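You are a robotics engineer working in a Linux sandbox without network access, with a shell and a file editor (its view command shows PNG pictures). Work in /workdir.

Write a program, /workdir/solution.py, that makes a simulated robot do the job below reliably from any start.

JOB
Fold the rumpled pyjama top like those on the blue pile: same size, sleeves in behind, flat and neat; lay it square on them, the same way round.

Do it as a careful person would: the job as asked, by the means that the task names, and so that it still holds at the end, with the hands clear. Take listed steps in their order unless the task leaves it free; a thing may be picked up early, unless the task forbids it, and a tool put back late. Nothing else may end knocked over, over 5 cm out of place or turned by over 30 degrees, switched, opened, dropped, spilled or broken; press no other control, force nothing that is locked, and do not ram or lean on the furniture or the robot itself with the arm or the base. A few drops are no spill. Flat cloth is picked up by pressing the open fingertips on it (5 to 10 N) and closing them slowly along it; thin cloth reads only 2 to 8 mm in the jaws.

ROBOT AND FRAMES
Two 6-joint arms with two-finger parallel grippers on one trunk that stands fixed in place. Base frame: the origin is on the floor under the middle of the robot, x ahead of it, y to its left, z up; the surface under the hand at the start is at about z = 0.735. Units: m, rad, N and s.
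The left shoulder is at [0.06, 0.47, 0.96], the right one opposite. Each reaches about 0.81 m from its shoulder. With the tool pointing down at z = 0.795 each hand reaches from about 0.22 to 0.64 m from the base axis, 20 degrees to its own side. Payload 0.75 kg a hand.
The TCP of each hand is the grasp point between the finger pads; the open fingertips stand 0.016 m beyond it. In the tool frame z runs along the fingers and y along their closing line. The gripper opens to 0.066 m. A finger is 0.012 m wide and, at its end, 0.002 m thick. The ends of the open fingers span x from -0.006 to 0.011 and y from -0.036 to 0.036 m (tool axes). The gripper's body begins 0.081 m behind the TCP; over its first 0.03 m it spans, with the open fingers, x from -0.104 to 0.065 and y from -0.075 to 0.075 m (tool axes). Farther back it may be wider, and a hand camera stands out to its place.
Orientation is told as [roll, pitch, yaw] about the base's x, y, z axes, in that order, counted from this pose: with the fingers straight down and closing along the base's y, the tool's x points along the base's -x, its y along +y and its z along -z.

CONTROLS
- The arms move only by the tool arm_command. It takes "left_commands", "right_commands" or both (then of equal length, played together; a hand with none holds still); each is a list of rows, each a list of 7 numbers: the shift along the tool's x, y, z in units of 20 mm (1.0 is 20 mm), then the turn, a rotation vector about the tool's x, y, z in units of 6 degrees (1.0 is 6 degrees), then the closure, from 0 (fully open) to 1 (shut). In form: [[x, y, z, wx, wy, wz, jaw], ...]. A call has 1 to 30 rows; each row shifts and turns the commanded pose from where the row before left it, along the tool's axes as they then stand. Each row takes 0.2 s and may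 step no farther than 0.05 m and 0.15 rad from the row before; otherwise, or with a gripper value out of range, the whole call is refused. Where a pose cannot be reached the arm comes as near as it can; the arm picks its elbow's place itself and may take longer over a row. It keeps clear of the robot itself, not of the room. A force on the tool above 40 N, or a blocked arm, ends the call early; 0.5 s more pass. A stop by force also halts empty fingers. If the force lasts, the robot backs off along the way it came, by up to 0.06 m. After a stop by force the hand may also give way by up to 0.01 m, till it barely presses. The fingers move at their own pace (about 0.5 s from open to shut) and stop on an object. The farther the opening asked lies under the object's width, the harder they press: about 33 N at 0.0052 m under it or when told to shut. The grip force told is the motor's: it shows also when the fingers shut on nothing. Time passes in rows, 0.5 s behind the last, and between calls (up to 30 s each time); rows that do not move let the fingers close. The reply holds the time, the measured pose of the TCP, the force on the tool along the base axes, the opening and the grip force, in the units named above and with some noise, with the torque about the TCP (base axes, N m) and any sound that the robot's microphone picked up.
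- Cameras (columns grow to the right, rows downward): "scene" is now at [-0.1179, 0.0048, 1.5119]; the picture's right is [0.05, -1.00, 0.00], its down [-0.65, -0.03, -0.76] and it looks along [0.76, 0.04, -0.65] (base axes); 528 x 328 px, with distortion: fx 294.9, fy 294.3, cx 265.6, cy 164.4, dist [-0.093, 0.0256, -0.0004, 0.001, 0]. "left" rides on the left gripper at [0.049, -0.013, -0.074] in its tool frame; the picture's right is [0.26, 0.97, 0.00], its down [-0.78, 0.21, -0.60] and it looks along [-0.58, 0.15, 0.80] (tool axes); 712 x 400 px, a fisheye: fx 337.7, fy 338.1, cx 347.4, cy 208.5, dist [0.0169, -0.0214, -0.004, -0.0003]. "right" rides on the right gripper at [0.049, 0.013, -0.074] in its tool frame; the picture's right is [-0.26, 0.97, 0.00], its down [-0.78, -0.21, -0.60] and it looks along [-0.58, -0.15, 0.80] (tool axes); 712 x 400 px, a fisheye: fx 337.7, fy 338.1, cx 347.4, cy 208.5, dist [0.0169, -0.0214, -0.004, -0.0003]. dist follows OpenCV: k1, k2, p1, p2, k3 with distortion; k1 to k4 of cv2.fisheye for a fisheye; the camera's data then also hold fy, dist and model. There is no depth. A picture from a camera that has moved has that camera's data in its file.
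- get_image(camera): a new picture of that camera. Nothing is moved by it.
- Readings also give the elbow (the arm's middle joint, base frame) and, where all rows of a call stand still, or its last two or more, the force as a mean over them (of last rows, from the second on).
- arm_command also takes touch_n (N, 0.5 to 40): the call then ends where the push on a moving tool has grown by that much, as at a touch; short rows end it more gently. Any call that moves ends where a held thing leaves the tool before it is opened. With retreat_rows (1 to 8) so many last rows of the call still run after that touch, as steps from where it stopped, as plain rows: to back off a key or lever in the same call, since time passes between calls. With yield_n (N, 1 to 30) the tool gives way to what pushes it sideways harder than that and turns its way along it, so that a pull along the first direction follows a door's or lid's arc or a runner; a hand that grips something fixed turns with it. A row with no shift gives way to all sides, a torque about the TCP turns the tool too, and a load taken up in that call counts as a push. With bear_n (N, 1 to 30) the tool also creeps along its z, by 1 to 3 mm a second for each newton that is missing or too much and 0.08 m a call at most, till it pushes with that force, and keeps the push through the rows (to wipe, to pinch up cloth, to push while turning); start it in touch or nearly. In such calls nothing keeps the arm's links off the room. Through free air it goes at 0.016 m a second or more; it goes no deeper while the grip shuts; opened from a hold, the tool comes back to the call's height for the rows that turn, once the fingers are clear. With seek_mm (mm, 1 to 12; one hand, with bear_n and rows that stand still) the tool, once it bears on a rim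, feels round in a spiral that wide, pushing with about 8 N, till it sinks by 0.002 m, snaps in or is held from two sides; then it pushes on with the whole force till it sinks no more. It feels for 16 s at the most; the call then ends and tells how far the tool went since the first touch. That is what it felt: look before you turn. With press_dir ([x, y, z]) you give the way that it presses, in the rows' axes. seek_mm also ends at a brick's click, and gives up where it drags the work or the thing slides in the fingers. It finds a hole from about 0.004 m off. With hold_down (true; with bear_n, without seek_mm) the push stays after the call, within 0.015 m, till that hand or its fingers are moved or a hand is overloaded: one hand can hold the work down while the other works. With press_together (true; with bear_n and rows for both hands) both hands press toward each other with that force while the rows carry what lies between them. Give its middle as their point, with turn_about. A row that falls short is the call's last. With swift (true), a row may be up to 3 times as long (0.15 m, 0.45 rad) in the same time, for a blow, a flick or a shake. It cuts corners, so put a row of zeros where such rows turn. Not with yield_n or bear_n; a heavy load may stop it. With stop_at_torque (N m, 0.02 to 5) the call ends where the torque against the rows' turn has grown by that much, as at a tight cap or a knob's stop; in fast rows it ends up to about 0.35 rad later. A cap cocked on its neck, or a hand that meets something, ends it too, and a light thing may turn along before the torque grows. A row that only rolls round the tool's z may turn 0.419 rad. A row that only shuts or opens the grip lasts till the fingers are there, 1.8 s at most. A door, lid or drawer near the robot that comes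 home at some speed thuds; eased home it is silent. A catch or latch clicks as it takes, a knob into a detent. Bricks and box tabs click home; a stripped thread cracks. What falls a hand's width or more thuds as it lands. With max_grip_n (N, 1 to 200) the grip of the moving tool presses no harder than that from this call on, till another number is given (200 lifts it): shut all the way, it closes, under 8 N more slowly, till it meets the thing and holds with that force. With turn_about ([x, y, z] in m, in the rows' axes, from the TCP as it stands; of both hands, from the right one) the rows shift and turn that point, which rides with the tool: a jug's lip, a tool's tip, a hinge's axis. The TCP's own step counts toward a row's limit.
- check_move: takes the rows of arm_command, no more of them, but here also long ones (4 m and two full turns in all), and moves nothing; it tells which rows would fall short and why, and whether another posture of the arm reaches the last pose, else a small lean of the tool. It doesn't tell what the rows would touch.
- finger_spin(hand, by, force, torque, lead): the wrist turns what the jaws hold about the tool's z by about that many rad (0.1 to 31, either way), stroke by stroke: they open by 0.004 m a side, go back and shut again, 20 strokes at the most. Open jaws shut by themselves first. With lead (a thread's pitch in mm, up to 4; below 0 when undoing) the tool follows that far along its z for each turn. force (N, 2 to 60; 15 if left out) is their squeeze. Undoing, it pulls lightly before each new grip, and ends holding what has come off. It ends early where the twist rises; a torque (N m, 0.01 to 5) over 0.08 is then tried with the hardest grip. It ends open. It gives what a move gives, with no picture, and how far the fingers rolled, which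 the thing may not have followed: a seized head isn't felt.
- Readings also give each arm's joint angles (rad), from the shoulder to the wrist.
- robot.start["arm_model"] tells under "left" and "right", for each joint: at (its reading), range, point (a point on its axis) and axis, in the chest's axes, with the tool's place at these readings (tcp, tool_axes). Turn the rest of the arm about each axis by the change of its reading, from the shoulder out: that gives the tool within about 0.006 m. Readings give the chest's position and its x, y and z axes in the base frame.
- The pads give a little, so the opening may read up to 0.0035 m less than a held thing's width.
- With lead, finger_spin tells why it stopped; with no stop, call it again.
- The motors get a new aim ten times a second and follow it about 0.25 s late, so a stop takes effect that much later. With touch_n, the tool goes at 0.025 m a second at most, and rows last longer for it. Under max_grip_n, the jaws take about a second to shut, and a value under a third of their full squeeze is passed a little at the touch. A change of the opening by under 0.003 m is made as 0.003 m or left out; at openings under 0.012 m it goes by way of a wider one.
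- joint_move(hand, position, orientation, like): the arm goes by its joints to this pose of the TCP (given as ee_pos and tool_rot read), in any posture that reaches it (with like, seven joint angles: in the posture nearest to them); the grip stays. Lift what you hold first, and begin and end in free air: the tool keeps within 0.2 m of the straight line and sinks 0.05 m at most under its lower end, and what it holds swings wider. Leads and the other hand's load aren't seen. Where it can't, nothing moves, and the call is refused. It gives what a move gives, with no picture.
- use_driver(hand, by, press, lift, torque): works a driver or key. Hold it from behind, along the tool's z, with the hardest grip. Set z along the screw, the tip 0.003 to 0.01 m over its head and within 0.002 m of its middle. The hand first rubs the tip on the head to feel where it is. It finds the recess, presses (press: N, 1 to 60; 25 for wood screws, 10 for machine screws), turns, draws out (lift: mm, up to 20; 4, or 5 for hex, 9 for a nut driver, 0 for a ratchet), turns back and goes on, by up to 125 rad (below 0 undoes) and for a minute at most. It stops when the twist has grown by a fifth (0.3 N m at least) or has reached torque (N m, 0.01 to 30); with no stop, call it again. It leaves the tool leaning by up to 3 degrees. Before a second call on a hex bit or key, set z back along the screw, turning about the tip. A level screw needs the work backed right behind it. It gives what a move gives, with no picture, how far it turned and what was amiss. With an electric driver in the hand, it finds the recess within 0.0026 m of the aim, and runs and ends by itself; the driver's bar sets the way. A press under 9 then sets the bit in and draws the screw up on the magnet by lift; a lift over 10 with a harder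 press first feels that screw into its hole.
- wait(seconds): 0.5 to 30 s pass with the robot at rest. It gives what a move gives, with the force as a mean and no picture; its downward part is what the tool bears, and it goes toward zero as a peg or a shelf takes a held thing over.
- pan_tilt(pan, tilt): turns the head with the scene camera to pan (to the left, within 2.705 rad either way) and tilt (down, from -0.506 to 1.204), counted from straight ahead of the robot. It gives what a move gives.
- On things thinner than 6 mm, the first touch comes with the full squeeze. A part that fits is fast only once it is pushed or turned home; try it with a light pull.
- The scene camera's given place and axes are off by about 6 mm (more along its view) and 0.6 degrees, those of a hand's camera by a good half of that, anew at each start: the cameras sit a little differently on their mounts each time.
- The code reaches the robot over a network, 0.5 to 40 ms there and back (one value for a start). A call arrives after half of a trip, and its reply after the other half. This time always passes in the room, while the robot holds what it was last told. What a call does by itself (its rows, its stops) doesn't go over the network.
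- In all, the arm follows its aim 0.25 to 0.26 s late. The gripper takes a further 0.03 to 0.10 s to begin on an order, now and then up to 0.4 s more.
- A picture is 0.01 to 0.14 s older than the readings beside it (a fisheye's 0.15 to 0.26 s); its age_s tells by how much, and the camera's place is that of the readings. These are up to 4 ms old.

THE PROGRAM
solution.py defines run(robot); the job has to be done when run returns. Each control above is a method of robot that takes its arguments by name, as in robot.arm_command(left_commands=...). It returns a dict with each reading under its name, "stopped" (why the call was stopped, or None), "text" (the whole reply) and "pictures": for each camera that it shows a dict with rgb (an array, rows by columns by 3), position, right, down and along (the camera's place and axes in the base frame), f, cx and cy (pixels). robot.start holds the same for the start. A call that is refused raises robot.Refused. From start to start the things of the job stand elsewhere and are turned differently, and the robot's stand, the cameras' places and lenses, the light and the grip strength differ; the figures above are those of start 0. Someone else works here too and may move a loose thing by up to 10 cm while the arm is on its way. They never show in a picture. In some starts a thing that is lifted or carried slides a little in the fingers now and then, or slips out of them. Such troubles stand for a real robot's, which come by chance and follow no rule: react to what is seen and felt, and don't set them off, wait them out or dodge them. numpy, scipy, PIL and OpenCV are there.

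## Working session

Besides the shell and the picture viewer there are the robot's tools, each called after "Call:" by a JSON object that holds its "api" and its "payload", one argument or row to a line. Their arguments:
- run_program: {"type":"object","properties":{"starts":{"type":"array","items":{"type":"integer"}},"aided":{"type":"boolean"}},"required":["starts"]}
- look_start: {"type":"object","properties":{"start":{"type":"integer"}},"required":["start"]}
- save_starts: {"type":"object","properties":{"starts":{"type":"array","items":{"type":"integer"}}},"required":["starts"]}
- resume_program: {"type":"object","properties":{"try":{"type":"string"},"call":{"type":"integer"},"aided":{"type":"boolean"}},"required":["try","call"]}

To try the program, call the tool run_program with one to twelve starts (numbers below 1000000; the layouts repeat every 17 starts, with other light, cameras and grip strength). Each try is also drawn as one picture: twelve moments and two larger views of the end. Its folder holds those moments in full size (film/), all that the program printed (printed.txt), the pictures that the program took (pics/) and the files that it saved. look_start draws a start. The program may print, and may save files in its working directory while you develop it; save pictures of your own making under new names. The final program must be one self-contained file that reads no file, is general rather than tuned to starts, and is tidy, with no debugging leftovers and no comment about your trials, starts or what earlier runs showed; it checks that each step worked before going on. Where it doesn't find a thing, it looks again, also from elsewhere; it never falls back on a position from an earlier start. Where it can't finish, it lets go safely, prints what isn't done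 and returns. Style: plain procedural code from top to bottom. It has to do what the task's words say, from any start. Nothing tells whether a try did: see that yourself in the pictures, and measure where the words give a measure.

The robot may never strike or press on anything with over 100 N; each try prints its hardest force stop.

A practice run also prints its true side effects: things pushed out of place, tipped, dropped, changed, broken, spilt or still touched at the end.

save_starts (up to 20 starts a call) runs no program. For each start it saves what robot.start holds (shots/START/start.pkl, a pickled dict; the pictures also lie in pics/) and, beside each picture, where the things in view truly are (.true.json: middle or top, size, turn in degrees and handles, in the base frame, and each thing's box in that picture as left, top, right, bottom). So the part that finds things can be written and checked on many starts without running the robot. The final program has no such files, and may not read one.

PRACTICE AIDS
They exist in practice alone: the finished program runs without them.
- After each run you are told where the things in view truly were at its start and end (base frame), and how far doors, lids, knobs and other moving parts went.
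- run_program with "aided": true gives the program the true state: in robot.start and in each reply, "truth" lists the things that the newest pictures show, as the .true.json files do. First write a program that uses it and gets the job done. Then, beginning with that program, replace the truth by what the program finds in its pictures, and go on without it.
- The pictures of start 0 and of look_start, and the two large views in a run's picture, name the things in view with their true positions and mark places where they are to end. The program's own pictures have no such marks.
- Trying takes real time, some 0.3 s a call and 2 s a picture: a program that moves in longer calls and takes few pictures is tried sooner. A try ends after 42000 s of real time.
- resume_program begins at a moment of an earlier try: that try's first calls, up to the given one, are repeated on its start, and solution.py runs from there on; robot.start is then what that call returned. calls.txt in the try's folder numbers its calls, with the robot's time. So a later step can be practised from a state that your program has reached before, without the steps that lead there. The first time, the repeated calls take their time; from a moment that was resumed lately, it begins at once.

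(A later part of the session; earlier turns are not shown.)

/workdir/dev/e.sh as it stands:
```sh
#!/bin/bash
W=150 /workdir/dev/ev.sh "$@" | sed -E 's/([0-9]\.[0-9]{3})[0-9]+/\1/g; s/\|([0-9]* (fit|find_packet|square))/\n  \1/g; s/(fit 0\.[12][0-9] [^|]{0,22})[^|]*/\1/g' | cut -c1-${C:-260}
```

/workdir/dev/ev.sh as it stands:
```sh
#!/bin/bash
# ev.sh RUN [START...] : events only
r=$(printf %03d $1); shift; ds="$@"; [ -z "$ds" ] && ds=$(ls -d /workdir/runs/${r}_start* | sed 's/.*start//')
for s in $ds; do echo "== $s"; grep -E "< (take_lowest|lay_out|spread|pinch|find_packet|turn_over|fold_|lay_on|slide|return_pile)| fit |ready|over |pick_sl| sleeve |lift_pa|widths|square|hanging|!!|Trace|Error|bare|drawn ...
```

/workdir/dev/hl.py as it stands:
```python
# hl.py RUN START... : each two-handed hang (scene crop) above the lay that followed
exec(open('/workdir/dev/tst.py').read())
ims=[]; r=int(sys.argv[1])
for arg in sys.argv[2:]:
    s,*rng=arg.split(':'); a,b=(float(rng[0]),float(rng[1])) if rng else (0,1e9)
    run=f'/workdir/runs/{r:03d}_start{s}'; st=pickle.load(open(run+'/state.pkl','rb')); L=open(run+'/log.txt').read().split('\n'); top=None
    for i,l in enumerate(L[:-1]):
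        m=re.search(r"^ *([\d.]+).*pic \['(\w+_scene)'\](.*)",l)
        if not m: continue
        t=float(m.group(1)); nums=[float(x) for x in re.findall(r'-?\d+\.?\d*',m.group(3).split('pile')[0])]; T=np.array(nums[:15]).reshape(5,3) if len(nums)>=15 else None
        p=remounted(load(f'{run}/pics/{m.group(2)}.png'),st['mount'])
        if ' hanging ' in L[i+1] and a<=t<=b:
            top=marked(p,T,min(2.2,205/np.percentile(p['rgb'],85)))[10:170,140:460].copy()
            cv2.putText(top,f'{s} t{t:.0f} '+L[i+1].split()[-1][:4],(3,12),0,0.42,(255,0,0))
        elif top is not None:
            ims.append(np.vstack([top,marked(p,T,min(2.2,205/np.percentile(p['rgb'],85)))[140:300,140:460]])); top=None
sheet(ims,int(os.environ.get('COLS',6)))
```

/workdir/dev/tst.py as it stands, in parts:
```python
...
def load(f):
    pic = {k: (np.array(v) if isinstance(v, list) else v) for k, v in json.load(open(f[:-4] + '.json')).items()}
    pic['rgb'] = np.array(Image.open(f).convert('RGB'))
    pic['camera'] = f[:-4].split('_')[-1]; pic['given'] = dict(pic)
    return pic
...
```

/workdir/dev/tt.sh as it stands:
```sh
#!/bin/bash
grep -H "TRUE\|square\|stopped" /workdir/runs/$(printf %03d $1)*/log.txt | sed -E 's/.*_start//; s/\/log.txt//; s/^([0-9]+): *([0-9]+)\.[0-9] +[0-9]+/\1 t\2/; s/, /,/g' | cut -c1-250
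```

```bash
cd /workdir/dev; C=300 ./e.sh 46; ./tt.sh 46 | grep -v -E "^9[027] .*TRUE| end " | cut -c1-300; grep -h " pull " ../runs/046*/log.txt
```

```text
== 85
24 tl=0.264|39 tl=0.420|43 hanging 0.348 0.250|45 hanging 0.346 0.247|55 lay_out=right
  55 fit 0.45 [0.443 -0.15 ] -44 [1.018 1.017] hem-1:0.0 hem1:0.0 sid-1:0.0 sid1:0.6 sle-1:0.2|75 draw_over=None
  78 fit 0.71 [0.376 -0.277] -90 [1.019 1.006] sle1:0.8|99 draw_over=None
  102 fit 0.95 [0.353 -0.275] -93 [0.982 1.01 ] nec1:0.9 sid1:0.9
  124 fit 0.90 [0.392 -0.27 ] -91 [0.992 1.009] hem1:0.9 nec1:0.8|124 widths [0.172 0.17 0.174 0.168 0.166] [0.075 0.098]|137 drawn [-0.009 0.156] {'left': array([0.451, -0.037]), 'right': array([0.329, -0.045])}
  147 find_packet={centre:[0.397 -0.017], angle:-1.721, size:[0.228 0.173], fill:0.973}|152 bare 0 1311
  161 find_packet={centre:[0.436 -0.152], angle:3.122, size:[0.233 0.178], fill:0.970}|164 bare 34 1386
  173 find_packet={centre:[0.436 -0.152], angle:3.122, size:[0.233 0.178], fill:0.970}|187 bare 0 1042|189 lift_packet=|197 over 0.001 [[0, 0, 0, 0, 0, 0, 0], [0, 0, 0, 0, 0, 0, 3], [0, 2, 2, 4, 4, 6, 6], [0, 0, 0, 0, 0, 0, 0]]
  221 square [-0.002 0.017] 0.0 [[6, 4, 4, 8, 20, 26, 22], [2, 1, 2, 1, 2, 4, 6], [-15, -14, -16, -12, -12, -10, -9], [-2, -1, 0, 0, 0, 0, 1]]|230 bare 18 1103|238 return_pile=T|
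== 87
29 tl=0.250|48 tl=0.401|52 hanging 0.343 0.190|55 hanging 0.331 0.226|64 lay_out=right
  64 fit 0.44 [0.449 -0.16 ] -44 [1.017 0.991] hem-1:0.0 hem1:0.0 nec-1:0.9 sho-1:0.9 sid-1:0.0 sid1:0.8 sle-1:0.1|84 draw_over=None
  88 fit 0.71 [0.359 -0.284] -92 [1.012 1. ] nec-1:0.2 sle1:0.9|108 draw_over=None
  112 fit 0.91 [0.379 -0.275] -90 [1.019 1.005] sid1:0.9
  134 fit 0.97 [0.395 -0.271] -91 [1.015 1.005] hem1:0.9|134 widths [0.176 0.178 0.179 0.174 0.168] [0.092 0.084]|148 drawn [0.011 0.148] {'left': array([0.477, -0.05 ]), 'right': array([0.352, -0.056])}
  159 find_packet={centre:[0.417 -0.015], angle:-1.666, size:[0.222 0.177], fill:0.984}|164 bare 0 1333
  174 find_packet={centre:[0.443 -0.147], angle:3.139, size:[0.23 0.178], fill:0.984}|177 bare 15 1447
  187 find_packet={centre:[0.443 -0.146], angle:3.122, size:[0.229 0.179], fill:0.981}|201 bare 0 1045|203 lift_packet=|211 over 0.003 [[0, 0, 0, 0, 0, 0, 0], [0, 0, 1, 6, 9, 9, 7], [2, 0, 0, 0, 0, 0, 1], [7, 6, 2, 0, 0, 0, 0]]
  240 square [0.002 -0.014] 0.0 [[28, 18, 18, 16, 16, 15, 14], [0, 0, 0, 1, 1, -2, -5], [-22, -24, -23, -24, -25, -25, -24], [13, 18, 16, 12, 10, 7, 5]]|249 bare 4 999|258 return_pile=T|
== 89
7 bare 59 1133|8 !! stopped in row 6 (left hand): the force on the tool passed its limit at 40 N (the readings are from after the stop); the commanded pose is now th|38 tl=0.274|54 tl=0.443|58 hanging 0.334 0.239|60 hanging 0.345 0.241|69 lay_out=right
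  69 fit 0.43 [0.453 -0.082] -44 [1.009 0.989] hem-1:0.0 hem1:0.0 sid-1:0.0 sid1:0.5 sle-1:0.1|90 draw_over=None
  92 fit 0.66 [0.373 -0.225] -86 [1.014 0.955] hem-1:0.9 nec-1:0.4 sle1:0.1|112 draw_over=None
  116 fit 0.88 [0.376 -0.208] -87 [0.986 0.982] hem-1:0.9 hem1:0.9 sid1:0.9 sle1:0.9
  139 fit 0.95 [0.381 -0.202] -91 [0.994 0.989]|139 widths [0.18 0.174 0.168 0.17 0.166] [0.09 0.092]|153 drawn [0.005 0.15 ] {'left': array([0.454, 0.027]), 'right': array([0.332, 0.028])}
  163 find_packet={centre:[0.386 0.053], angle:-1.548, size:[0.211 0.174], fill:0.979}|167 bare 0 1298
  177 find_packet={centre:[0.479 -0.137], angle:3.192, size:[0.214 0.181], fill:0.972}|180 bare 81 1362
  189 find_packet={centre:[0.479 -0.137], angle:3.157, size:[0.215 0.181], fill:0.971}|202 !! stopped in row 13 (right hand): the force on the tool passed its limit at 54 N (the readings are from after the stop); the commanded pose is no|216 pinch=F|216 lift_packet=None
  220 find_packet={centre:[0.503 -0.136], angle:3.261, size:[0.203 0.186], fill:0.948}|224 bare 5 1132|233 return_pile=T|
== 90
7 bare 0 1253|35 tl=0.224|49 tl=0.456|53 hanging 0.324 0.236|55 hanging 0.326 0.231|64 lay_out=right
  64 fit 0.43 [0.458 -0.114] -41 [1.012 0.993] hem-1:0.0 hem1:0.0 sho-1:0.8 sid-1:0.0 sid1:0.6 sle-1:0.1|84 draw_over=None
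  87 fit 0.76 [0.374 -0.253] -88 [1.018 0.979] hem-1:0.7 nec-1:0.3 sle1:0.3|107 draw_over=None
  110 fit 0.93 [0.381 -0.247] -88 [1.019 0.979] hem-1:0.9 sid1:0.9 sle1:0.8
  139 fit 0.97 [0.415 -0.253] -87 [0.986 0.986] hem-1:0.9 nec-1:0.9|139 widths [0.171 0.17 0.168 0.171 0.165] [0.107 0.065]|174 tl=0.222|192 tl=0.423|196 hanging 0.407 0.157|198 hanging 0.412 0.169|207 lay_out=right
  207 fit 0.22 [0.364 -0.211] -101 [0|219 hanging 0.378 0.188|229 lay_out=right
  229 fit 0.20 [0.44 -0.163] -47 [1.0|241 hanging 0.294 0.132|251 lay_out=right
  251 fit 0.21 [0.409 -0.047] -18 [0.|263 hanging 0.264 0.256|273 lay_out=left
  273 fit 0.24 [0.556 -0.138] -16 [1.|290 spread=F|296 bare 15 1224|303 return_pile=T|
== 92
36 tl=0.222|51 tl=0.448|55 hanging 0.360 0.247|57 hanging 0.368 0.226|67 lay_out=right
  67 fit 0.53 [0.505 -0.112] -43 [0.995 0.99 ] hem-1:0.0 hem1:0.0 nec-1:0.9 nec1:0.9 sid-1:0.0 sid1:0.7 sle-1:0.8|86 draw_over=None
  89 fit 0.77 [0.389 -0.242] -89 [1.018 0.983] hem1:0.9 sle1:0.7|115 draw_over=None
  118 fit 0.87 [0.4 -0.224] -82 [0.983 1.008] hem-1:0.9 hem1:0.9 sle1:0.9
  141 fit 0.72 [0.406 -0.214] -87 [1.007 1.007] hem1:0.6 sid1:0.9|141 widths [0.195 0.179 0.174 0.163 0.149] [0.093 0.101]|154 drawn [-0.021 0.154] {'left': array([0.439, 0.026]), 'right': array([0.335, 0.011])}
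  164 find_packet={centre:[0.392 0.051], angle:-1.562, size:[0.218 0.184], fill:0.982}|169 bare 0 1340|172 !! right hand out of reach, approached as far as the arm can: row 10 (row 10: joint 2 at its end (1 is at the shoulder); short by 0.005 m and 0.03
  177 find_packet={centre:[0.407 0.026], angle:2.860, size:[0.184 0.22 ], fill:0.979}|204 tl=0.370|220 tl=0.388|224 hanging 0.267 0.037|241 tl=0.395|245 hanging 0.256 0.045|260 tl=0.395|264 hanging 0.234 0.037|281 tl=0.391|285 hanging 0.236 0.031|304 tl=0.388|308 hanging 0.202 0.003|322 spread=F|325
== 97
7 bare 18 1293|34 tl=0.264|49 tl=0.402|53 hanging 0.329 0.314|55 hanging 0.329 0.317|64 lay_out=left
  64 fit 0.25 [0.364 -0.26 ] -88 [1.|76 hanging 0.315 0.164|86 lay_out=right
  86 fit 0.18 [0.384 -0.219] -96 [0.|88 pinch=F
  88 fit 0.18 [0.4 -0.183] -94 [1. 0|90 pinch=F|98 spread=F|124 tl=0.292|137 tl=0.451|141 hanging 0.344 0.241|144 hanging 0.352 0.253|153 lay_out=right
  153 fit 0.31 [0.383 -0.105] -41 [1.013 1.019] hem-1:0.0 hem1:0.0 sho-1:0.4 sid-1:0.0 sid1:0.1 sle-1:0.0 sle1:0.9|166 hanging 0.255 0.128|176 lay_out=right
  176 fit 0.22 [0.518 -0.165] -59 [0.|188 hanging 0.333 0.267|197 lay_out=right
  197 fit 0.26 [0.434 -0.042] -14 [0.|214 hanging 0.231 0.102|223 lay_out=right
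  223 fit 0.14 [0.455 -0.333] -82 [1.|239 spread=F|245 bare 10 1263|252 return_pile=T|
85 t201 TRUE wiped centre [-33,-1,13] top 52 corners [[-132,-83,3],[-119,91,4],[60,-79,1],[67,96,7]] neck [64,1,29] hem [63,34,15] [50,-15,7] 0.25
85 t212 TRUE stroked centre [-32,-1,13] top 45 corners [[-132,-83,3],[-119,91,4],[60,-79,1],[67,96,6]] neck [82,0,7] hem [64,34,15] [50,-14,8] 0.25
85 t217 TRUE stroked centre [-30,-1,13] top 42 corners [[-130,-83,7],[-117,90,6],[68,96,5],[92,-50,13]] neck [86,-1,1] hem [66,30,10] [50,-15,8] 0.26
85 t221 square [-0.002  0.017] 0.0 [[6,4,4,8,20,26,22],[2,1,2,1,2,4,6],[-15,-14,-16,-12,-12,-10,-9],[-2,-1,0,0,0,0,1]]
85 t226 TRUE laid centre [-30,-1,13] top 42 corners [[-130,-83,7],[-117,90,6],[68,96,5],[92,-50,13]] neck [86,-1,1] hem [66,30,10] [50,-15,8] 0.26
87 t215 TRUE wiped centre [-32,-2,12] top 42 corners [[-123,-88,-7],[-118,98,11],[66,-85,4],[79,73,8]] neck [73,-23,12] hem [44,29,5] [56,-21,9] 0.27
87 t226 TRUE stroked centre [-32,-2,12] top 42 corners [[-123,-88,-7],[-118,98,11],[66,-85,4],[79,73,8]] neck [73,-23,12] hem [44,29,5] [56,-21,9] 0.27
87 t232 TRUE stroked centre [-30,-2,11] top 33 corners [[-123,-87,-6],[-115,98,15],[63,-92,8],[80,75,7]] neck [78,-23,6] hem [46,31,5] [57,-20,9] 0.27
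87 t240 square [ 0.002 -0.014] 0.0 [[28,18,18,16,16,15,14],[0,0,0,1,1,-2,-5],[-22,-24,-23,-24,-25,-25,-24],[13,18,16,12,10,7,5]]
87 t246 TRUE laid centre [-29,-3,11] top 33 corners [[-124,-87,-5],[-115,98,15],[62,-93,8],[80,74,6]] neck [79,-24,5] hem [46,30,5] [58,-21,9] 0.27
89 t8   #6 10  l[0.452 0.38  0.789] e[  3. -74. -16.] F[ 0. -0.  1.] w65.8 q4=-0.0 !! stopped in row 6 (left hand): the force on the tool passed its limit at 40 N (the readings are from after the stop); the commanded pose is now the measured one
89 t202   #123 14  r[ 0.42  -0.206  0.757] e[-13.   4.   8.] F[-2. -1.  4.] w12.3 q4=-0.2 !! stopped in row 13 (right hand): the force on the tool passed its limit at 54 N (the readings are from after the stop); the commanded pose is now the measured
89 t220 TRUE laid centre [64,-245,-29] top 7 corners [[-39,-320,-24],[-31,-163,-26],[146,-345,-28],[163,-171,-34]] neck [-48,-244,-40] hem [24,-199,-32] [-40,-268,-25] 0.26
 212.0  2079 pull 0.023437327420385366
 217.4  2163 pull 0.006080322350754272
 226.8  2194 pull 0.030445125355958138
 232.2  2259 pull 0.009531265606949241
```

```bash
cd /workdir/runs; awk '$1>=139 && $1<=221' 046_start89/log.txt | grep -v -E " pile \{| fine |find_again" | sed -E 's/ pile \(.*//' | cut -c1-230 | head -70; cat ../dev/two.py
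```

```text
 139.6  1222   #87 19  l[0.246 0.5   1.037] e[6. 0. 7.] F[ 3. -1. -8.] w65.5 q4=-0.0 r[ 0.239 -0.5    1.028] e[-1.  0. -2.] F[ 3.  1. -8.] w65.1 q4=0.0
 139.6  1222   #88 pic ['106_scene'] [[0.366, 0.202, 0.742], [0.428, 0.204, 0.751], [0.365, -0.113, 0.761], [0.449, -0.13, 0.74]] [0.395, -0.215, 0.737] 0.51
 139.6  1223 fit 0.95 [ 0.381 -0.202] -91 [0.994 0.989] hem-1:1.0 hem1:1.0 nec-1:1.0 nec1:1.0 sho-1:1.0 sho1:1.0 sid-1:1.0 sid1:1.0 lane [-0.214  0.263] mount [-0.007  0.001 -0.004 -0.    -0.002 -0.002]
 139.6  1223 widths [0.18  0.174 0.168 0.17  0.166] [0.09  0.092]
 145.1  1227   #89 21  l[0.447 0.198 0.79 ] e[-4. -0. -5.] F[ 3. -2.  5.] w49.7 q4=0.1 r[0.309 0.173 0.791] e[-1. -3. -1.] F[ -4. -19.   6.] w49.3 q4=-0.4
 145.1  1227   #90 pic ['108_left'] [[0.366, 0.202, 0.742], [0.428, 0.204, 0.751], [0.365, -0.113, 0.761], [0.449, -0.13, 0.74]] [0.395, -0.215, 0.737] 0.51
 145.1  1228   #91 pic ['109_right'] [[0.366, 0.202, 0.742], [0.428, 0.204, 0.751], [0.365, -0.113, 0.761], [0.449, -0.13, 0.74]] [0.395, -0.215, 0.737] 0.51
 146.6  1236   #92 4  l[0.449 0.197 0.753] e[ 0. -1.  0.] F[-1.  1.  7.] w49.7 q4=0.1 r[0.309 0.19  0.765] e[ 3.  7. 15.] F[ -4. -18.  14.] w49.0 q4=-0.5
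 149.4  1282   #93 11  l[0.449 0.193 0.754] e[ 1. -5.  3.] F[-2.  3. 16.] w4.2 q4=0.1 r[0.309 0.194 0.764] e[ 2. 11. 17.] F[ -3. -20.  12.] w5.3 q4=-0.5
 149.4  1282 < pinch ({left:{spot:[0.447 0.191], yaw:-0.012, lean:[-0.001 -0.1  ], out:[0.012 1.   ], dip:0.100, opening:0.050, cost:0.000, inner:[0.448 0.172], offset:[ 0 -> True
 153.2  1349   #94 16  l[0.453 0.103 0.883] e[ 3. -0. -7.] F[-15.  12.  -1.] w3.8 q4=0.2 r[0.333 0.11  0.872] e[ -0.   4. -17.] F[ 9. 19. -4.] w4.9 q4=-0.0
 153.2  1349   #95 pic ['114_scene'] [[0.376, 0.103, 0.854], [0.433, 0.107, 0.901], [0.367, 0.042, 0.76], [0.454, 0.023, 0.741]] [0.397, -0.061, 0.737] 0.27
 153.2  1349 drawn [0.005 0.15 ] {'left': array([0.454, 0.027]), 'right': array([0.332, 0.028])}
 155.6  1388   #96 8  l[0.453 0.028 0.777] e[-5.  0. -1.] F[ 3. -3.  4.] w3.8 q4=0.2 r[0.33  0.018 0.776] e[-1. -1. -1.] F[3. 4. 5.] w4.9 q4=0.0
 156.3  1404   #97 1  l[0.457 0.025 0.777] e[-0. -3. -0.] F[-17.  16.   2.] w3.8 q4=0.2 r[0.331 0.019 0.777] e[0. 1. 0.] F[ -8. -15.   3.] w4.9 q4=0.0
 156.3  1404   #98 pic ['117_scene'] [[0.346, -0.015, 0.747], [0.437, 0.03, 0.795], [0.366, 0.043, 0.758], [0.454, 0.023, 0.74]] [0.397, -0.061, 0.737] 0.27
 156.3  1404 lack -0.006338797029260643
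 156.3  1406   #99 pic ['118_scene'] [[0.346, -0.015, 0.747], [0.437, 0.03, 0.795], [0.366, 0.043, 0.758], [0.454, 0.023, 0.74]] [0.397, -0.061, 0.737] 0.27
 156.3  1406   #100 pic ['119_left'] [[0.346, -0.015, 0.747], [0.437, 0.03, 0.795], [0.366, 0.043, 0.758], [0.454, 0.023, 0.74]] [0.397, -0.061, 0.737] 0.27
 156.3  1408   #101 pic ['120_right'] [[0.346, -0.015, 0.747], [0.437, 0.03, 0.795], [0.366, 0.044, 0.758], [0.454, 0.023, 0.74]] [0.397, -0.061, 0.737] 0.27
 158.5  1431   #102 7  l[ 0.464 -0.039  0.807] e[ 8. -1. 12.] F[-5.  7. -2.] w49.7 q4=0.2 r[ 0.298 -0.038  0.794] e[-1.  1.  1.] F[ 8. 13. -6.] w50.4 q4=0.0
 159.4  1436   #103 2  l[ 0.463 -0.04   0.877] e[ 7. -2.  2.] F[-1.  0. -6.] w49.7 q4=0.2 r[ 0.298 -0.035  0.876] e[-0.  4.  3.] F[ 0. -2. -8.] w50.4 q4=0.0
 159.4  1436 < fold_hem_over ({pic:<pic>, mask:<(380, 581)>, print:<(380, 581)>, hidden:<(380, 581)>, z:0.738}, {nape:[ 0.381 -0.202], angle:-1.583, scale:[0.994 0.989], score:0.9 -> True
 163.0  1439   #104 15  l[0.243 0.496 1.035] e[ 3. -4.  5.] F[ 3. -0. -7.] w63.7 q4=-0.0 r[ 0.238 -0.498  1.034] e[-2.  2.  4.] F[ 4.  2. -9.] w64.4 q4=0.0
 163.0  1439   #105 pic ['124_scene'] [[0.346, -0.017, 0.745], [0.43, -0.039, 0.764], [0.365, 0.043, 0.757], [0.454, 0.023, 0.74]] [0.397, -0.061, 0.737] 0.28
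 163.0  1440 < find_packet (<(380, 581)>, -1.583) -> {centre:[0.386 0.053], angle:-1.548, size:[0.211 0.174], fill:0.979}
 167.9  1448   #106 19  r[0.383 0.051 0.768] e[-1. -3. -6.] F[-14. -23.   5.] w64.4 q4=0.0
 167.9  1448   #107 pic ['126_scene'] [[0.347, -0.017, 0.745], [0.427, -0.036, 0.769], [0.366, 0.046, 0.746], [0.454, 0.023, 0.74]] [0.397, -0.061, 0.737] 0.27
 167.9  1448 bare 0 1298
 173.5  1598   #108 25  r[ 0.482 -0.128  0.759] e[  5.  22. -14.] F[11. 16. 17.] w63.7 q4=0.0
 174.9  1630   #109 4  r[ 0.477 -0.144  0.849] e[  0.   5. -20.] F[-3. -2. -7.] w64.4 q4=0.0
 174.9  1630 < slide (right, {centre:[0.386 0.053], angle:-1.548, size:[0.211 0.174], fill:0.979}, 0.745, {centre:[ 0.468 -0.135], angle:3.192}) -> True
 177.6  1638   #110 11  l[0.234 0.5   1.028] e[-6.  0. -2.] F[ 8. -1.  6.] w63.7 q4=-0.0 r[ 0.241 -0.496  1.013] e[  1.   4. -17.] F[10.  1.  5.] w64.4 q4=-0.0
 177.6  1639   #111 pic ['131_scene'] [[0.425, -0.103, 0.746], [0.401, -0.179, 0.761], [0.491, -0.124, 0.751], [0.464, -0.21, 0.74]] [0.382, -0.151, 0.737] 0.27
 177.6  1639 < find_packet (<(380, 581)>, 3.192) -> {centre:[ 0.479 -0.137], angle:3.192, size:[0.214 0.181], fill:0.972}
 180.8  1641   #112 10  l[0.461 0.385 0.804] e[-0.  1. -1.] F[ 2. -1.  5.] w63.7 q4=0.0
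 180.8  1642   #113 pic ['133_scene'] [[0.425, -0.103, 0.746], [0.401, -0.179, 0.761], [0.491, -0.124, 0.751], [0.464, -0.21, 0.74]] [0.382, -0.151, 0.737] 0.27
 180.8  1642 bare 81 1362
 185.5  1652   #114 21  l[0.426 0.101 0.786] e[ 10.   7. -19.] F[-8. 12. 15.] w64.4 q4=-0.0
 186.9  1654   #115 4  l[0.418 0.092 0.889] e[ 2. -1. -6.] F[-0.  1. -7.] w63.7 q4=-0.0
 186.9  1654 < slide (left, {score:1.184, centre:[0.459 0.386], angle:-0.276, size:[0.207 0.168]}, 0.777, {centre:[0.416 0.11 ], angle:0.000}) -> True
 189.8  1657   #116 12  l[0.239 0.501 1.021] e[-1.  1. -9.] F[ 4. -1. -6.] w63.7 q4=0.0 r[ 0.242 -0.501  1.031] e[ 2. -1.  1.] F[ 2.  2. -8.] w64.4 q4=-0.0
 189.8  1657   #117 pic ['137_scene'] [[0.425, -0.103, 0.746], [0.401, -0.179, 0.761], [0.491, -0.124, 0.751], [0.464, -0.21, 0.74]] [0.382, -0.151, 0.737] 0.27 pile
 189.8  1658 < find_packet (<(380, 581)>, 3.192) -> {centre:[ 0.479 -0.137], angle:3.157, size:[0.215 0.181], fill:0.971}
 194.9  1671   #118 19  l[ 0.399 -0.066  0.792] e[ 3.  2. -3.] F[ 2. -4.  5.] w63.7 q4=-0.0 r[ 0.397 -0.207  0.789] e[-2. -0. -6.] F[2. 0. 4.] w64.4 q4=0.1
 194.9  1672   #119 pic ['139_left'] [[0.425, -0.103, 0.746], [0.401, -0.179, 0.76], [0.49, -0.124, 0.751], [0.464, -0.21, 0.74]] [0.382, -0.151, 0.737] 0.27
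 194.9  1674   #120 pic ['140_right'] [[0.425, -0.103, 0.746], [0.401, -0.179, 0.76], [0.49, -0.124, 0.751], [0.464, -0.21, 0.74]] [0.382, -0.151, 0.737] 0.27
 196.2  1697   #121 3  l[ 0.402 -0.072  0.758] e[-0. -2.  2.] F[-11.  19.   4.] w63.7 q4=-0.0 r[ 0.403 -0.21   0.76 ] e[-0.  2.  3.] F[-6. -2.  5.] w64.4 q4=0.1
 200.0  1760   #122 14  l[ 0.432 -0.079  0.751] e[ 1. -8.  2.] F[-3.  6.  8.] w4.6 q4=-0.4
 202.9  1817   #123 14  r[ 0.42  -0.206  0.757] e[-13.   4.   8.] F[-2. -1.  4.] w12.3 q4=-0.2 !! stopped in row 13 (right hand): the force on the tool passed its limit at 54 N (the readings are from after the stop); the commanded
 208.5  1926   #124 1  r[ 0.421 -0.205  0.759] e[1. 0. 2.] F[1. 2. 4.] w7.0 q4=-0.2
 209.2  1940   #125 1  l[ 0.434 -0.079  0.759] e[ 3. -9.  5.] F[ 0.  2. -5.] w14.7 q4=-0.4
 210.8  1969   #126 5  l[ 0.404 -0.094  0.765] e[  2. -10.   9.] F[-13.  20.   4.] w66.1 q4=-0.0
 214.1  2043   #127 14  l[ 0.437 -0.102  0.751] e[  6. -18.   3.] F[-0. -3.  9.] w4.6 q4=-0.4
 215.4  2074   #128 1  l[ 0.444 -0.101  0.757] e[ 14. -16.   6.] F[-1.  6.  2.] w32.9 q4=-0.4 r[ 0.422 -0.206  0.76 ] e[ 2. -0.  2.] F[2. 0. 3.] w32.5 q4=-0.2
 216.8  2094   #129 4  l[ 0.436 -0.094  0.834] e[  5. -10.  -7.] F[  7. -14.  -5.] w33.6 q4=-0.4 r[ 0.425 -0.204  0.855] e[5. 1. 8.] F[-2. -1. -8.] w32.9 q4=-0.1
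 216.8  2094 < pinch ({left:{spot:[ 0.407 -0.093], yaw:1.586, lean:[ 0.204 -0.257], out:[-1.    -0.015], dip:0.200, opening:0.066, cost:0.068, inner:[ 0.433 -0.089], scoop -> False
 216.8  2094 < lift_packet ({pic:<pic>, mask:<(380, 581)>, print:<(380, 581)>, hidden:<(380, 581)>, z:0.743}, {centre:[ 0.479 -0.137], angle:3.157, size:[0.215 0.181], fill:0.97 -> None
 220.5  2100   #130 16  l[0.244 0.497 0.999] e[  5.  -3. -31.] F[ 2. -1. -8.] w66.1 q4=0.0 r[ 0.242 -0.503  1.032] e[ 2. -3.  2.] F[ 4.  1. -9.] w64.0 q4=0.0
 220.5  2101   #131 pic ['153_scene'] [[0.469, -0.103, 0.745], [0.415, -0.18, 0.752], [0.505, -0.12, 0.752], [0.481, -0.209, 0.74]] [0.403, -0.157, 0.737] 0.26 pile
 220.5  2101 < find_packet (<(380, 581)>, 3.157) -> {centre:[ 0.503 -0.136], angle:3.261, size:[0.203 0.186], fill:0.948}
 220.5  2102   #132 pic ['154_scene'] [[0.469, -0.103, 0.745], [0.415, -0.18, 0.752], [0.505, -0.12, 0.752], [0.481, -0.209, 0.74]] [0.403, -0.157, 0.737] 0.26 pile
 220.5  2102 TRUE laid centre [64, -245, -29] top 7 corners [[-39, -320, -24], [-31, -163, -26], [146, -345, -28], [163, -171, -34]] neck [-48, -244, -40] hem [24, -199, -32] [-40, -268, -25] 0.26
 220.5  2102   #133 pic ['155_scene'] [[0.469, -0.103, 0.745], [0.415, -0.18, 0.752], [0.505, -0.12, 0.752], [0.481, -0.209, 0.74]] [0.403, -0.157, 0.737] 0.26 pile
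# two.py RUN:START:n,n,n RUN:START:n,n ... : like look.py over several runs
exec(open('/workdir/dev/tst.py').read())
Z = int(os.environ.get('Z', 400)); C = eval(os.environ.get('C', '(0.42,-0.03)')); half = int(os.environ.get('H', 105)); ims = []
for arg in sys.argv[1:]:
    r, s, ns = arg.split(':'); run = f'/workdir/runs/{int(r):03d}_start{s}'
    for n in ns.split(','):
        f = glob.glob(f'{run}/pics/{int(n):03d}_*.png')[0] if n != 'L' else sorted(glob.glob(f'{run}/pics/*scene.png'), key=lambda x: int(os.path.basename(x).split('_')[0]))[-1]
        k = os.path.basename(f)[:-4]
        p = load(f); im = np.clip(p['rgb'] * min(2.2, 205 / np.percentile(p['rgb'], 85)), 0, 255).astype(np.uint8)
        if 'scene' in k:
            hv = int(half * 0.62); c = project(p, np.array([*C, 0.76])); x0, y0 = int(np.clip(c[0] - half, 0, 528 - 2 * half)), int(np.clip(c[1] - hv, 0, 328 - 2 * hv))
            sc = Z / (2 * half); im = cv2.resize(im[y0:y0 + 2 * hv, x0:x0 + 2 * half], None, fx=sc, fy=sc, interpolation=cv2.INTER_CUBIC)
        else: im = cv2.resize(np.ascontiguousarray(im[::-1, ::-1][:, 33:679]), (Z, int(Z * 0.62)), interpolation=cv2.INTER_AREA)
        cv2.putText(im, f'{r}/{s} {k}', (3, 14), 0, 0.45, (255, 0, 0)); ims.append(im)
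sheet(ims, int(os.environ.get('COLS', 4)))
```

```bash
cd /workdir/dev; H=70 Z=450 C='(0.43,0.0)' python3 two.py 46:89:106,114,118,120,124,137,139,153
```

```text
(558, 1800, 3)
```

View /workdir/pics/a.png

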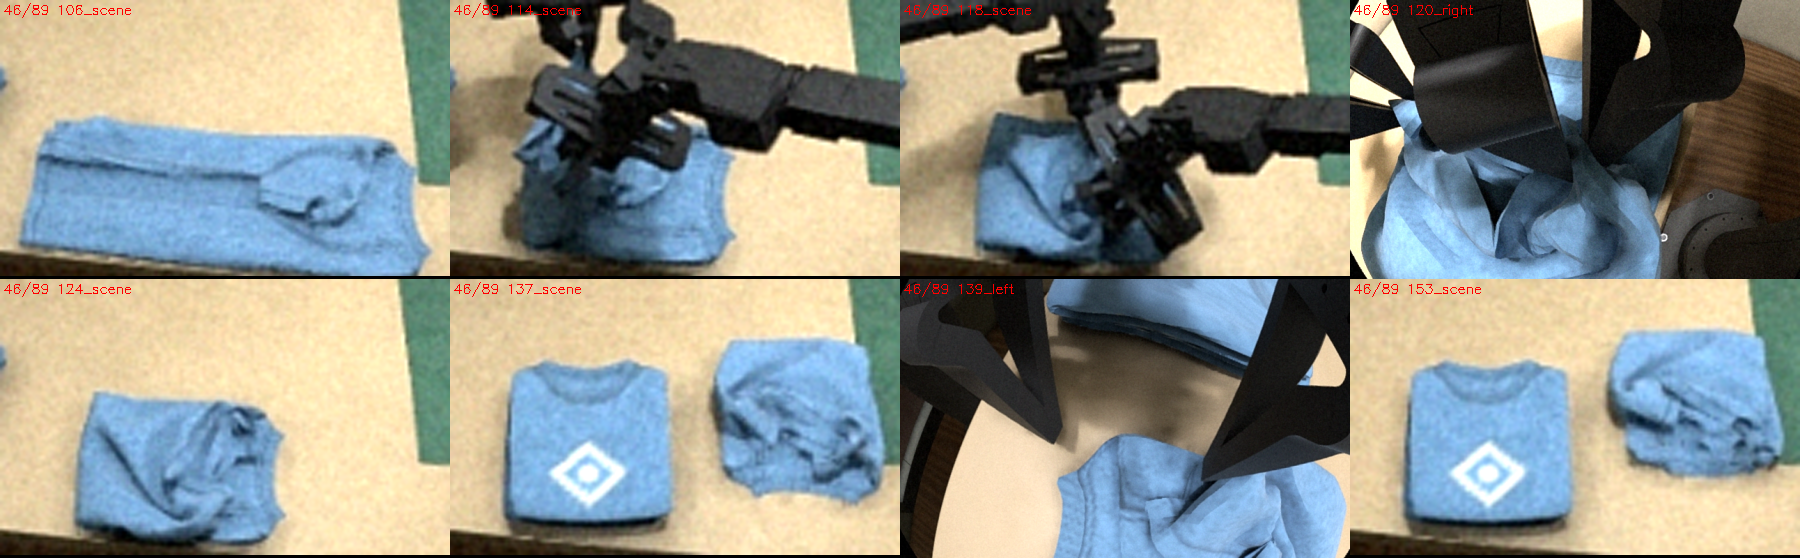

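```bash
cd /workdir/dev; grep -h " beside " ../runs/046_start90/log.txt; python3 - <<'EOF'
import json,glob
for s in (4,0):
    for t in json.load(open(glob.glob(f'/workdir/shots/{s}/pics/*scene.true.json')[0])) if True else []:
        if isinstance(t,dict) and 'drain' in t.get('name',''): print(t)
EOF
python3 hl.py 46 97 90
```

```text
  87.2   746 beside [0.063 0.233] -0.020999999999999977
 110.7   903 beside [0.099 0.177] 0.007000000000000048
(640, 1920, 3)
```

View /workdir/pics/a.png

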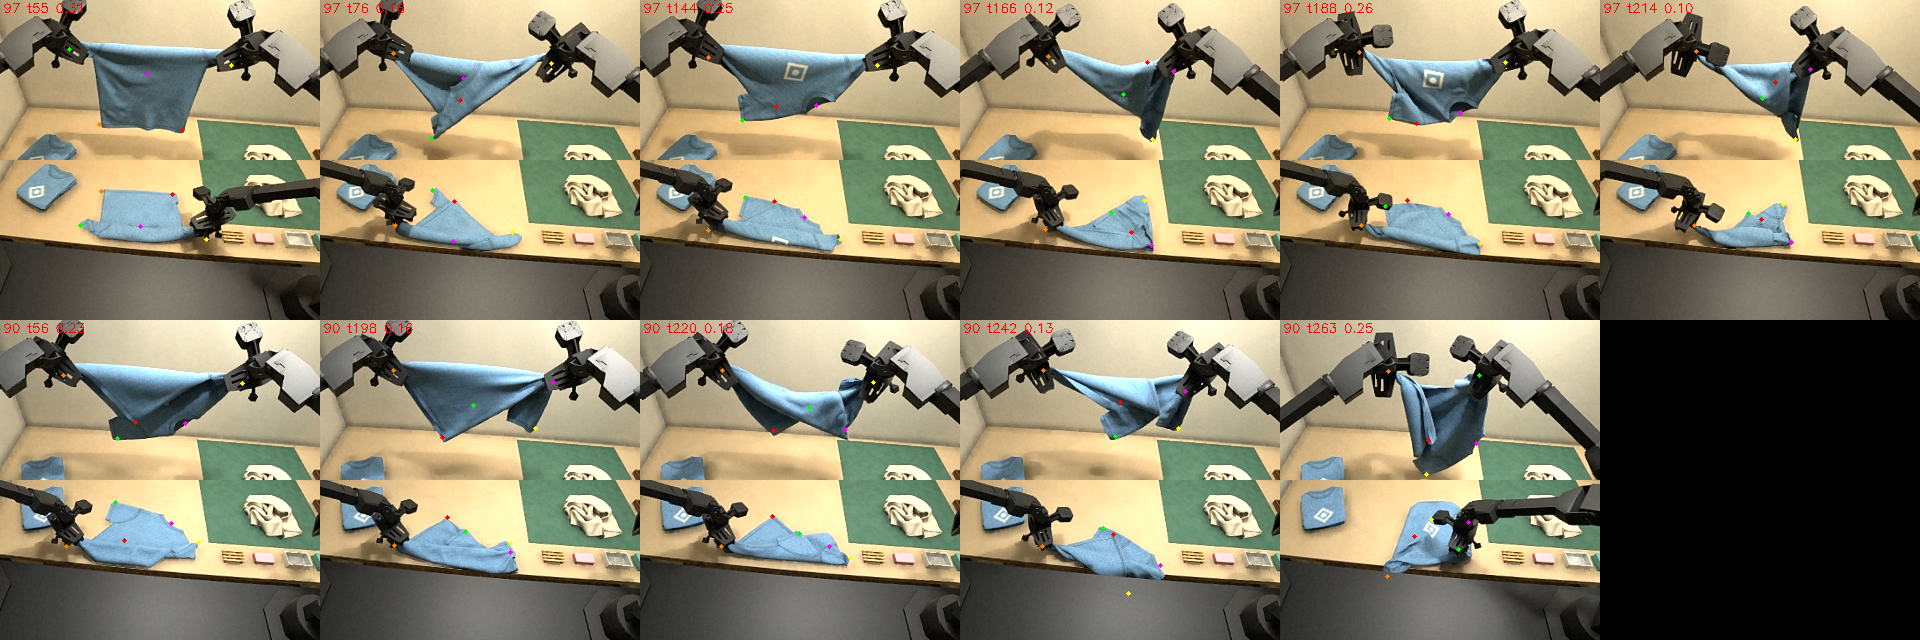

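```bash
cd /workdir/runs; python3 -c "
import json,glob
d=json.load(open(glob.glob('/workdir/shots/4/pics/*scene.true.json')[0]))
print(str(d)[:200]); 
import re
s=json.dumps(d); i=s.index('drainer'); print(s[i-20:i+260])"; for r in 044_start* 045_start* 046_start*; do grep -h -E " beside | widths | radius " $r/log.txt | grep -B2 " widths " | grep -v -E "radius|^--" | sed -E 's/^ *[0-9.]+ +[0-9]+ //; s/(\.[0-9]{3})[0-9]+/\1/' | tr '\n' ' '; echo $r; done; grep -h "< lay_out" 045_start70/log.txt 046_start9[07]/log.txt | tr -s ' ' | tr '\n' '|'
```

```text
{'time_s': 0.0, 'things': [{'name': 'rumpled pyjama top', 'centre': [0.501, 0.026, 0.757], 'corners': [[0.392, 0.054, 0.75], [0.466, -0.063, 0.751], [0.611, 0.013, 0.745], [0.496, 0.155, 0.74]], 'top_
, {"name": "slatted drainer", "centre": [0.37, -0.305, 0.744], "size": [0.045, 0.08, 0.019], "yaw": 0.0, "tilt": 0, "foot_top_z": [0.735, 0.754], "box": [390, 157, 414, 177]}, {"name": "folded pyjama top", "centre": [0.461, 0.381, 0.766], "size": [0.189, 0.229, 0.021], "yaw": -10
beside [0.078 0.188] -0.005 widths [0.168 0.168 0.17  0.168 0.16 ] [0.08 0.09] 044_start69
beside [0.089 0.191] -0.000 widths [0.188 0.176 0.171 0.168 0.156] [0.088 0.1  ] 044_start72
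beside [0.093 0.185] 0.006 widths [0.168 0.168 0.171 0.168 0.161] [0.096 0.072] 044_start74
beside [0.089 0.181] 0.001 widths [0.176 0.172 0.172 0.168 0.16 ] [0.088 0.088] 044_start76
beside [0.079 0.189] -0.002 widths [0.16  0.17  0.17  0.164 0.154] [0.08  0.083] 044_start78
beside [0.097 0.185] 0.005 widths [0.179 0.174 0.172 0.169 0.158] [0.096 0.084] 044_start79
045_start70
beside [0.1   0.191] 0.002 widths [0.201 0.185 0.175 0.166 0.141] [0.107 0.094] beside [0.084 0.175] 0.002 widths [0.188 0.186 0.178 0.164 0.145] [0.085 0.103] 045_start75
beside [0.091 0.193] 0.004 widths [0.17  0.166 0.168 0.162 0.16 ] [0.091 0.079] 045_start81
beside [0.09  0.186] 0.002 widths [0.172 0.176 0.174 0.17  0.162] [0.09  0.082] 045_start82
beside [0.094 0.172] 0.007 widths [0.166 0.17  0.17  0.166 0.156] [0.098 0.07 ] 045_start83
beside [0.094 0.16 ] 0.007 widths [0.188 0.177 0.172 0.169 0.16 ] [0.095 0.092] 045_start84
beside [0.074 0.19 ] -0.007 widths [0.172 0.17  0.174 0.168 0.166] [0.075 0.098] 046_start85
beside [0.093 0.183] 0.004 widths [0.176 0.178 0.179 0.174 0.168] [0.092 0.084] 046_start87
beside [0.087 0.179] -0.000 widths [0.18  0.174 0.168 0.17  0.166] [0.09  0.092] 046_start89
beside [0.099 0.177] 0.007 widths [0.171 0.17  0.168 0.171 0.165] [0.107 0.065] 046_start90
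beside [0.087 0.191] -0.002 widths [0.195 0.179 0.174 0.163 0.149] [0.093 0.101] 046_start92
046_start97
 56.2 814 < lay_out (0.466) -> right| 82.7 1074 < lay_out (0.395) -> left| 104.0 1296 < lay_out (0.403) -> right| 126.5 1521 < lay_out (0.308) -> left| 201.8 2224 < lay_out (0.458) -> right| 224.7 2417 < lay_out (0.324) -> left| 245.8 2572 < lay_out (0.410) -> right| 268.7 2754 < lay_out (0.297) -> left| 64.8 549 < lay_out (0.495) -> right| 207.6 1804 < lay_out (0.483) -> right| 229.5 2078 < lay_out (0.430) -> right| 251.0 2342 < lay_out (0.421) -> right| 273.7 2667 < lay_out (0.266) -> left| 64.7 533 < lay_out (0.462) -> left| 86.3 783 < lay_out (0.449) -> right| 153.2 1552 < lay_out (0.495) -> right| 176.1 1887 < lay_out (0.363) -> right| 197.5 2189 < lay_out (0.427) -> right| 223.6 2578 < lay_out (0.343) -> right|
```

```bash
cd /workdir/runs; awk '$1>=163 && $1<=178' 046_start92/log.txt | grep -v -E " pile \{| fine |find_again| pic " | cut -c1-330; for r in 044_start* 045_start* 046_start*; do grep -h -A12 " widths " $r/log.txt | grep -E "#[0-9]+ 11 " | sed -E "s/.* r\[/$r r[/" | cut -c1-100; done; python3 ../dev/fv.py 46 85 87
```

```text
 164.8  1582   #116 14  l[0.24  0.493 1.039] e[ 0. -7.  9.] F[ 4. -1. -6.] w65.3 q4=-0.0 r[ 0.239 -0.503  1.034] e[-1. -3.  4.] F[ 3.  1. -5.] w66.0 q4=0.0
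 164.8  1583 < find_packet (<(380, 581)>, -1.510) -> {centre:[0.392 0.051], angle:-1.562, size:[0.218 0.184], fill:0.982}
 169.7  1593   #118 19  r[0.39  0.051 0.767] e[ 0. -0. -6.] F[-12. -18.   4.] w66.0 q4=0.0
 169.7  1594 bare 0 1340
 172.4  1661   #120 25  r[0.409 0.035 0.759] e[-68. 185. -14.] F[-9. -9. 15.] w65.6 q4=0.0 !! right hand out of reach, approached as far as the arm can: row 10 (row 10: joint 2 at its end (1 is at the shoulder); short by 0.005 m and 0.035 rad)
 173.9  1691   #121 4  r[0.414 0.028 0.844] e[  5.  -8. -26.] F[ 2.  2. -5.] w66.0 q4=0.0
 173.9  1691 < slide (right, {centre:[0.392 0.051], angle:-1.562, size:[0.218 0.184], fill:0.982}, 0.745, {centre:[ 0.468 -0.135], angle:3.192}) -> True
 177.7  1694   #122 16  l[0.24  0.5   1.026] e[ 0.  0. -4.] F[-2. -3.  2.] w65.3 q4=0.0 r[ 0.238 -0.496  1.038] e[-2.  4.  8.] F[ 2.  1. -7.] w66.0 q4=-0.1
 177.7  1695 < find_packet (<(380, 581)>, 3.192) -> {centre:[0.407 0.026], angle:2.860, size:[0.184 0.22 ], fill:0.979}
044_start69 r[0.318 0.148 0.759] e[7. 9. 9.] F[ -6. -19.  12.] w5.2 q4=-0.3
044_start72 r[0.309 0.214 0.763] e[ 5.  9. 16.] F[ -1. -14.  16.] w21.1 q4=-0.6 !! right hand out of
044_start74 r[0.344 0.16  0.755] e[ 8. 11.  7.] F[4. 7. 8.] w5.3 q4=-0.5
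044_start76 r[0.314 0.166 0.758] e[ 7. 11.  9.] F[ -4. -18.  14.] w5.0 q4=-0.4
044_start78 r[0.328 0.148 0.751] e[ 8. 10.  2.] F[ -7. -23.  11.] w5.1 q4=-0.3
044_start79 r[0.308 0.164 0.759] e[ 1.  5. 10.] F[ -6. -18.  13.] w4.5 q4=-0.5
045_start81 r[0.32  0.149 0.754] e[ 6. 11.  5.] F[ -7. -21.  11.] w5.8 q4=-0.3
045_start82 r[0.312 0.164 0.755] e[ 8. 11.  6.] F[ -4. -19.  13.] w5.6 q4=-0.5
045_start83 r[0.314 0.161 0.751] e[ 7. 14.  2.] F[ -5. -19.   9.] w3.5 q4=-0.4
045_start84 r[0.316 0.145 0.761] e[ 6.  8. 12.] F[ -7. -21.  12.] w4.3 q4=-0.3
046_start85 r[0.327 0.149 0.758] e[ 6. 13.  8.] F[-1. -5.  9.] w4.4 q4=-0.4
046_start87 r[0.337 0.142 0.759] e[ 8. 13.  9.] F[ -6. -20.  11.] w7.4 q4=-0.4
046_start89 r[0.309 0.194 0.764] e[ 2. 11. 17.] F[ -3. -20.  12.] w5.3 q4=-0.5
046_start92 r[0.307 0.192 0.76 ] e[ 6. 10. 12.] F[ -2. -13.  12.] w4.4 q4=-0.5
(800, 1362, 3)
```

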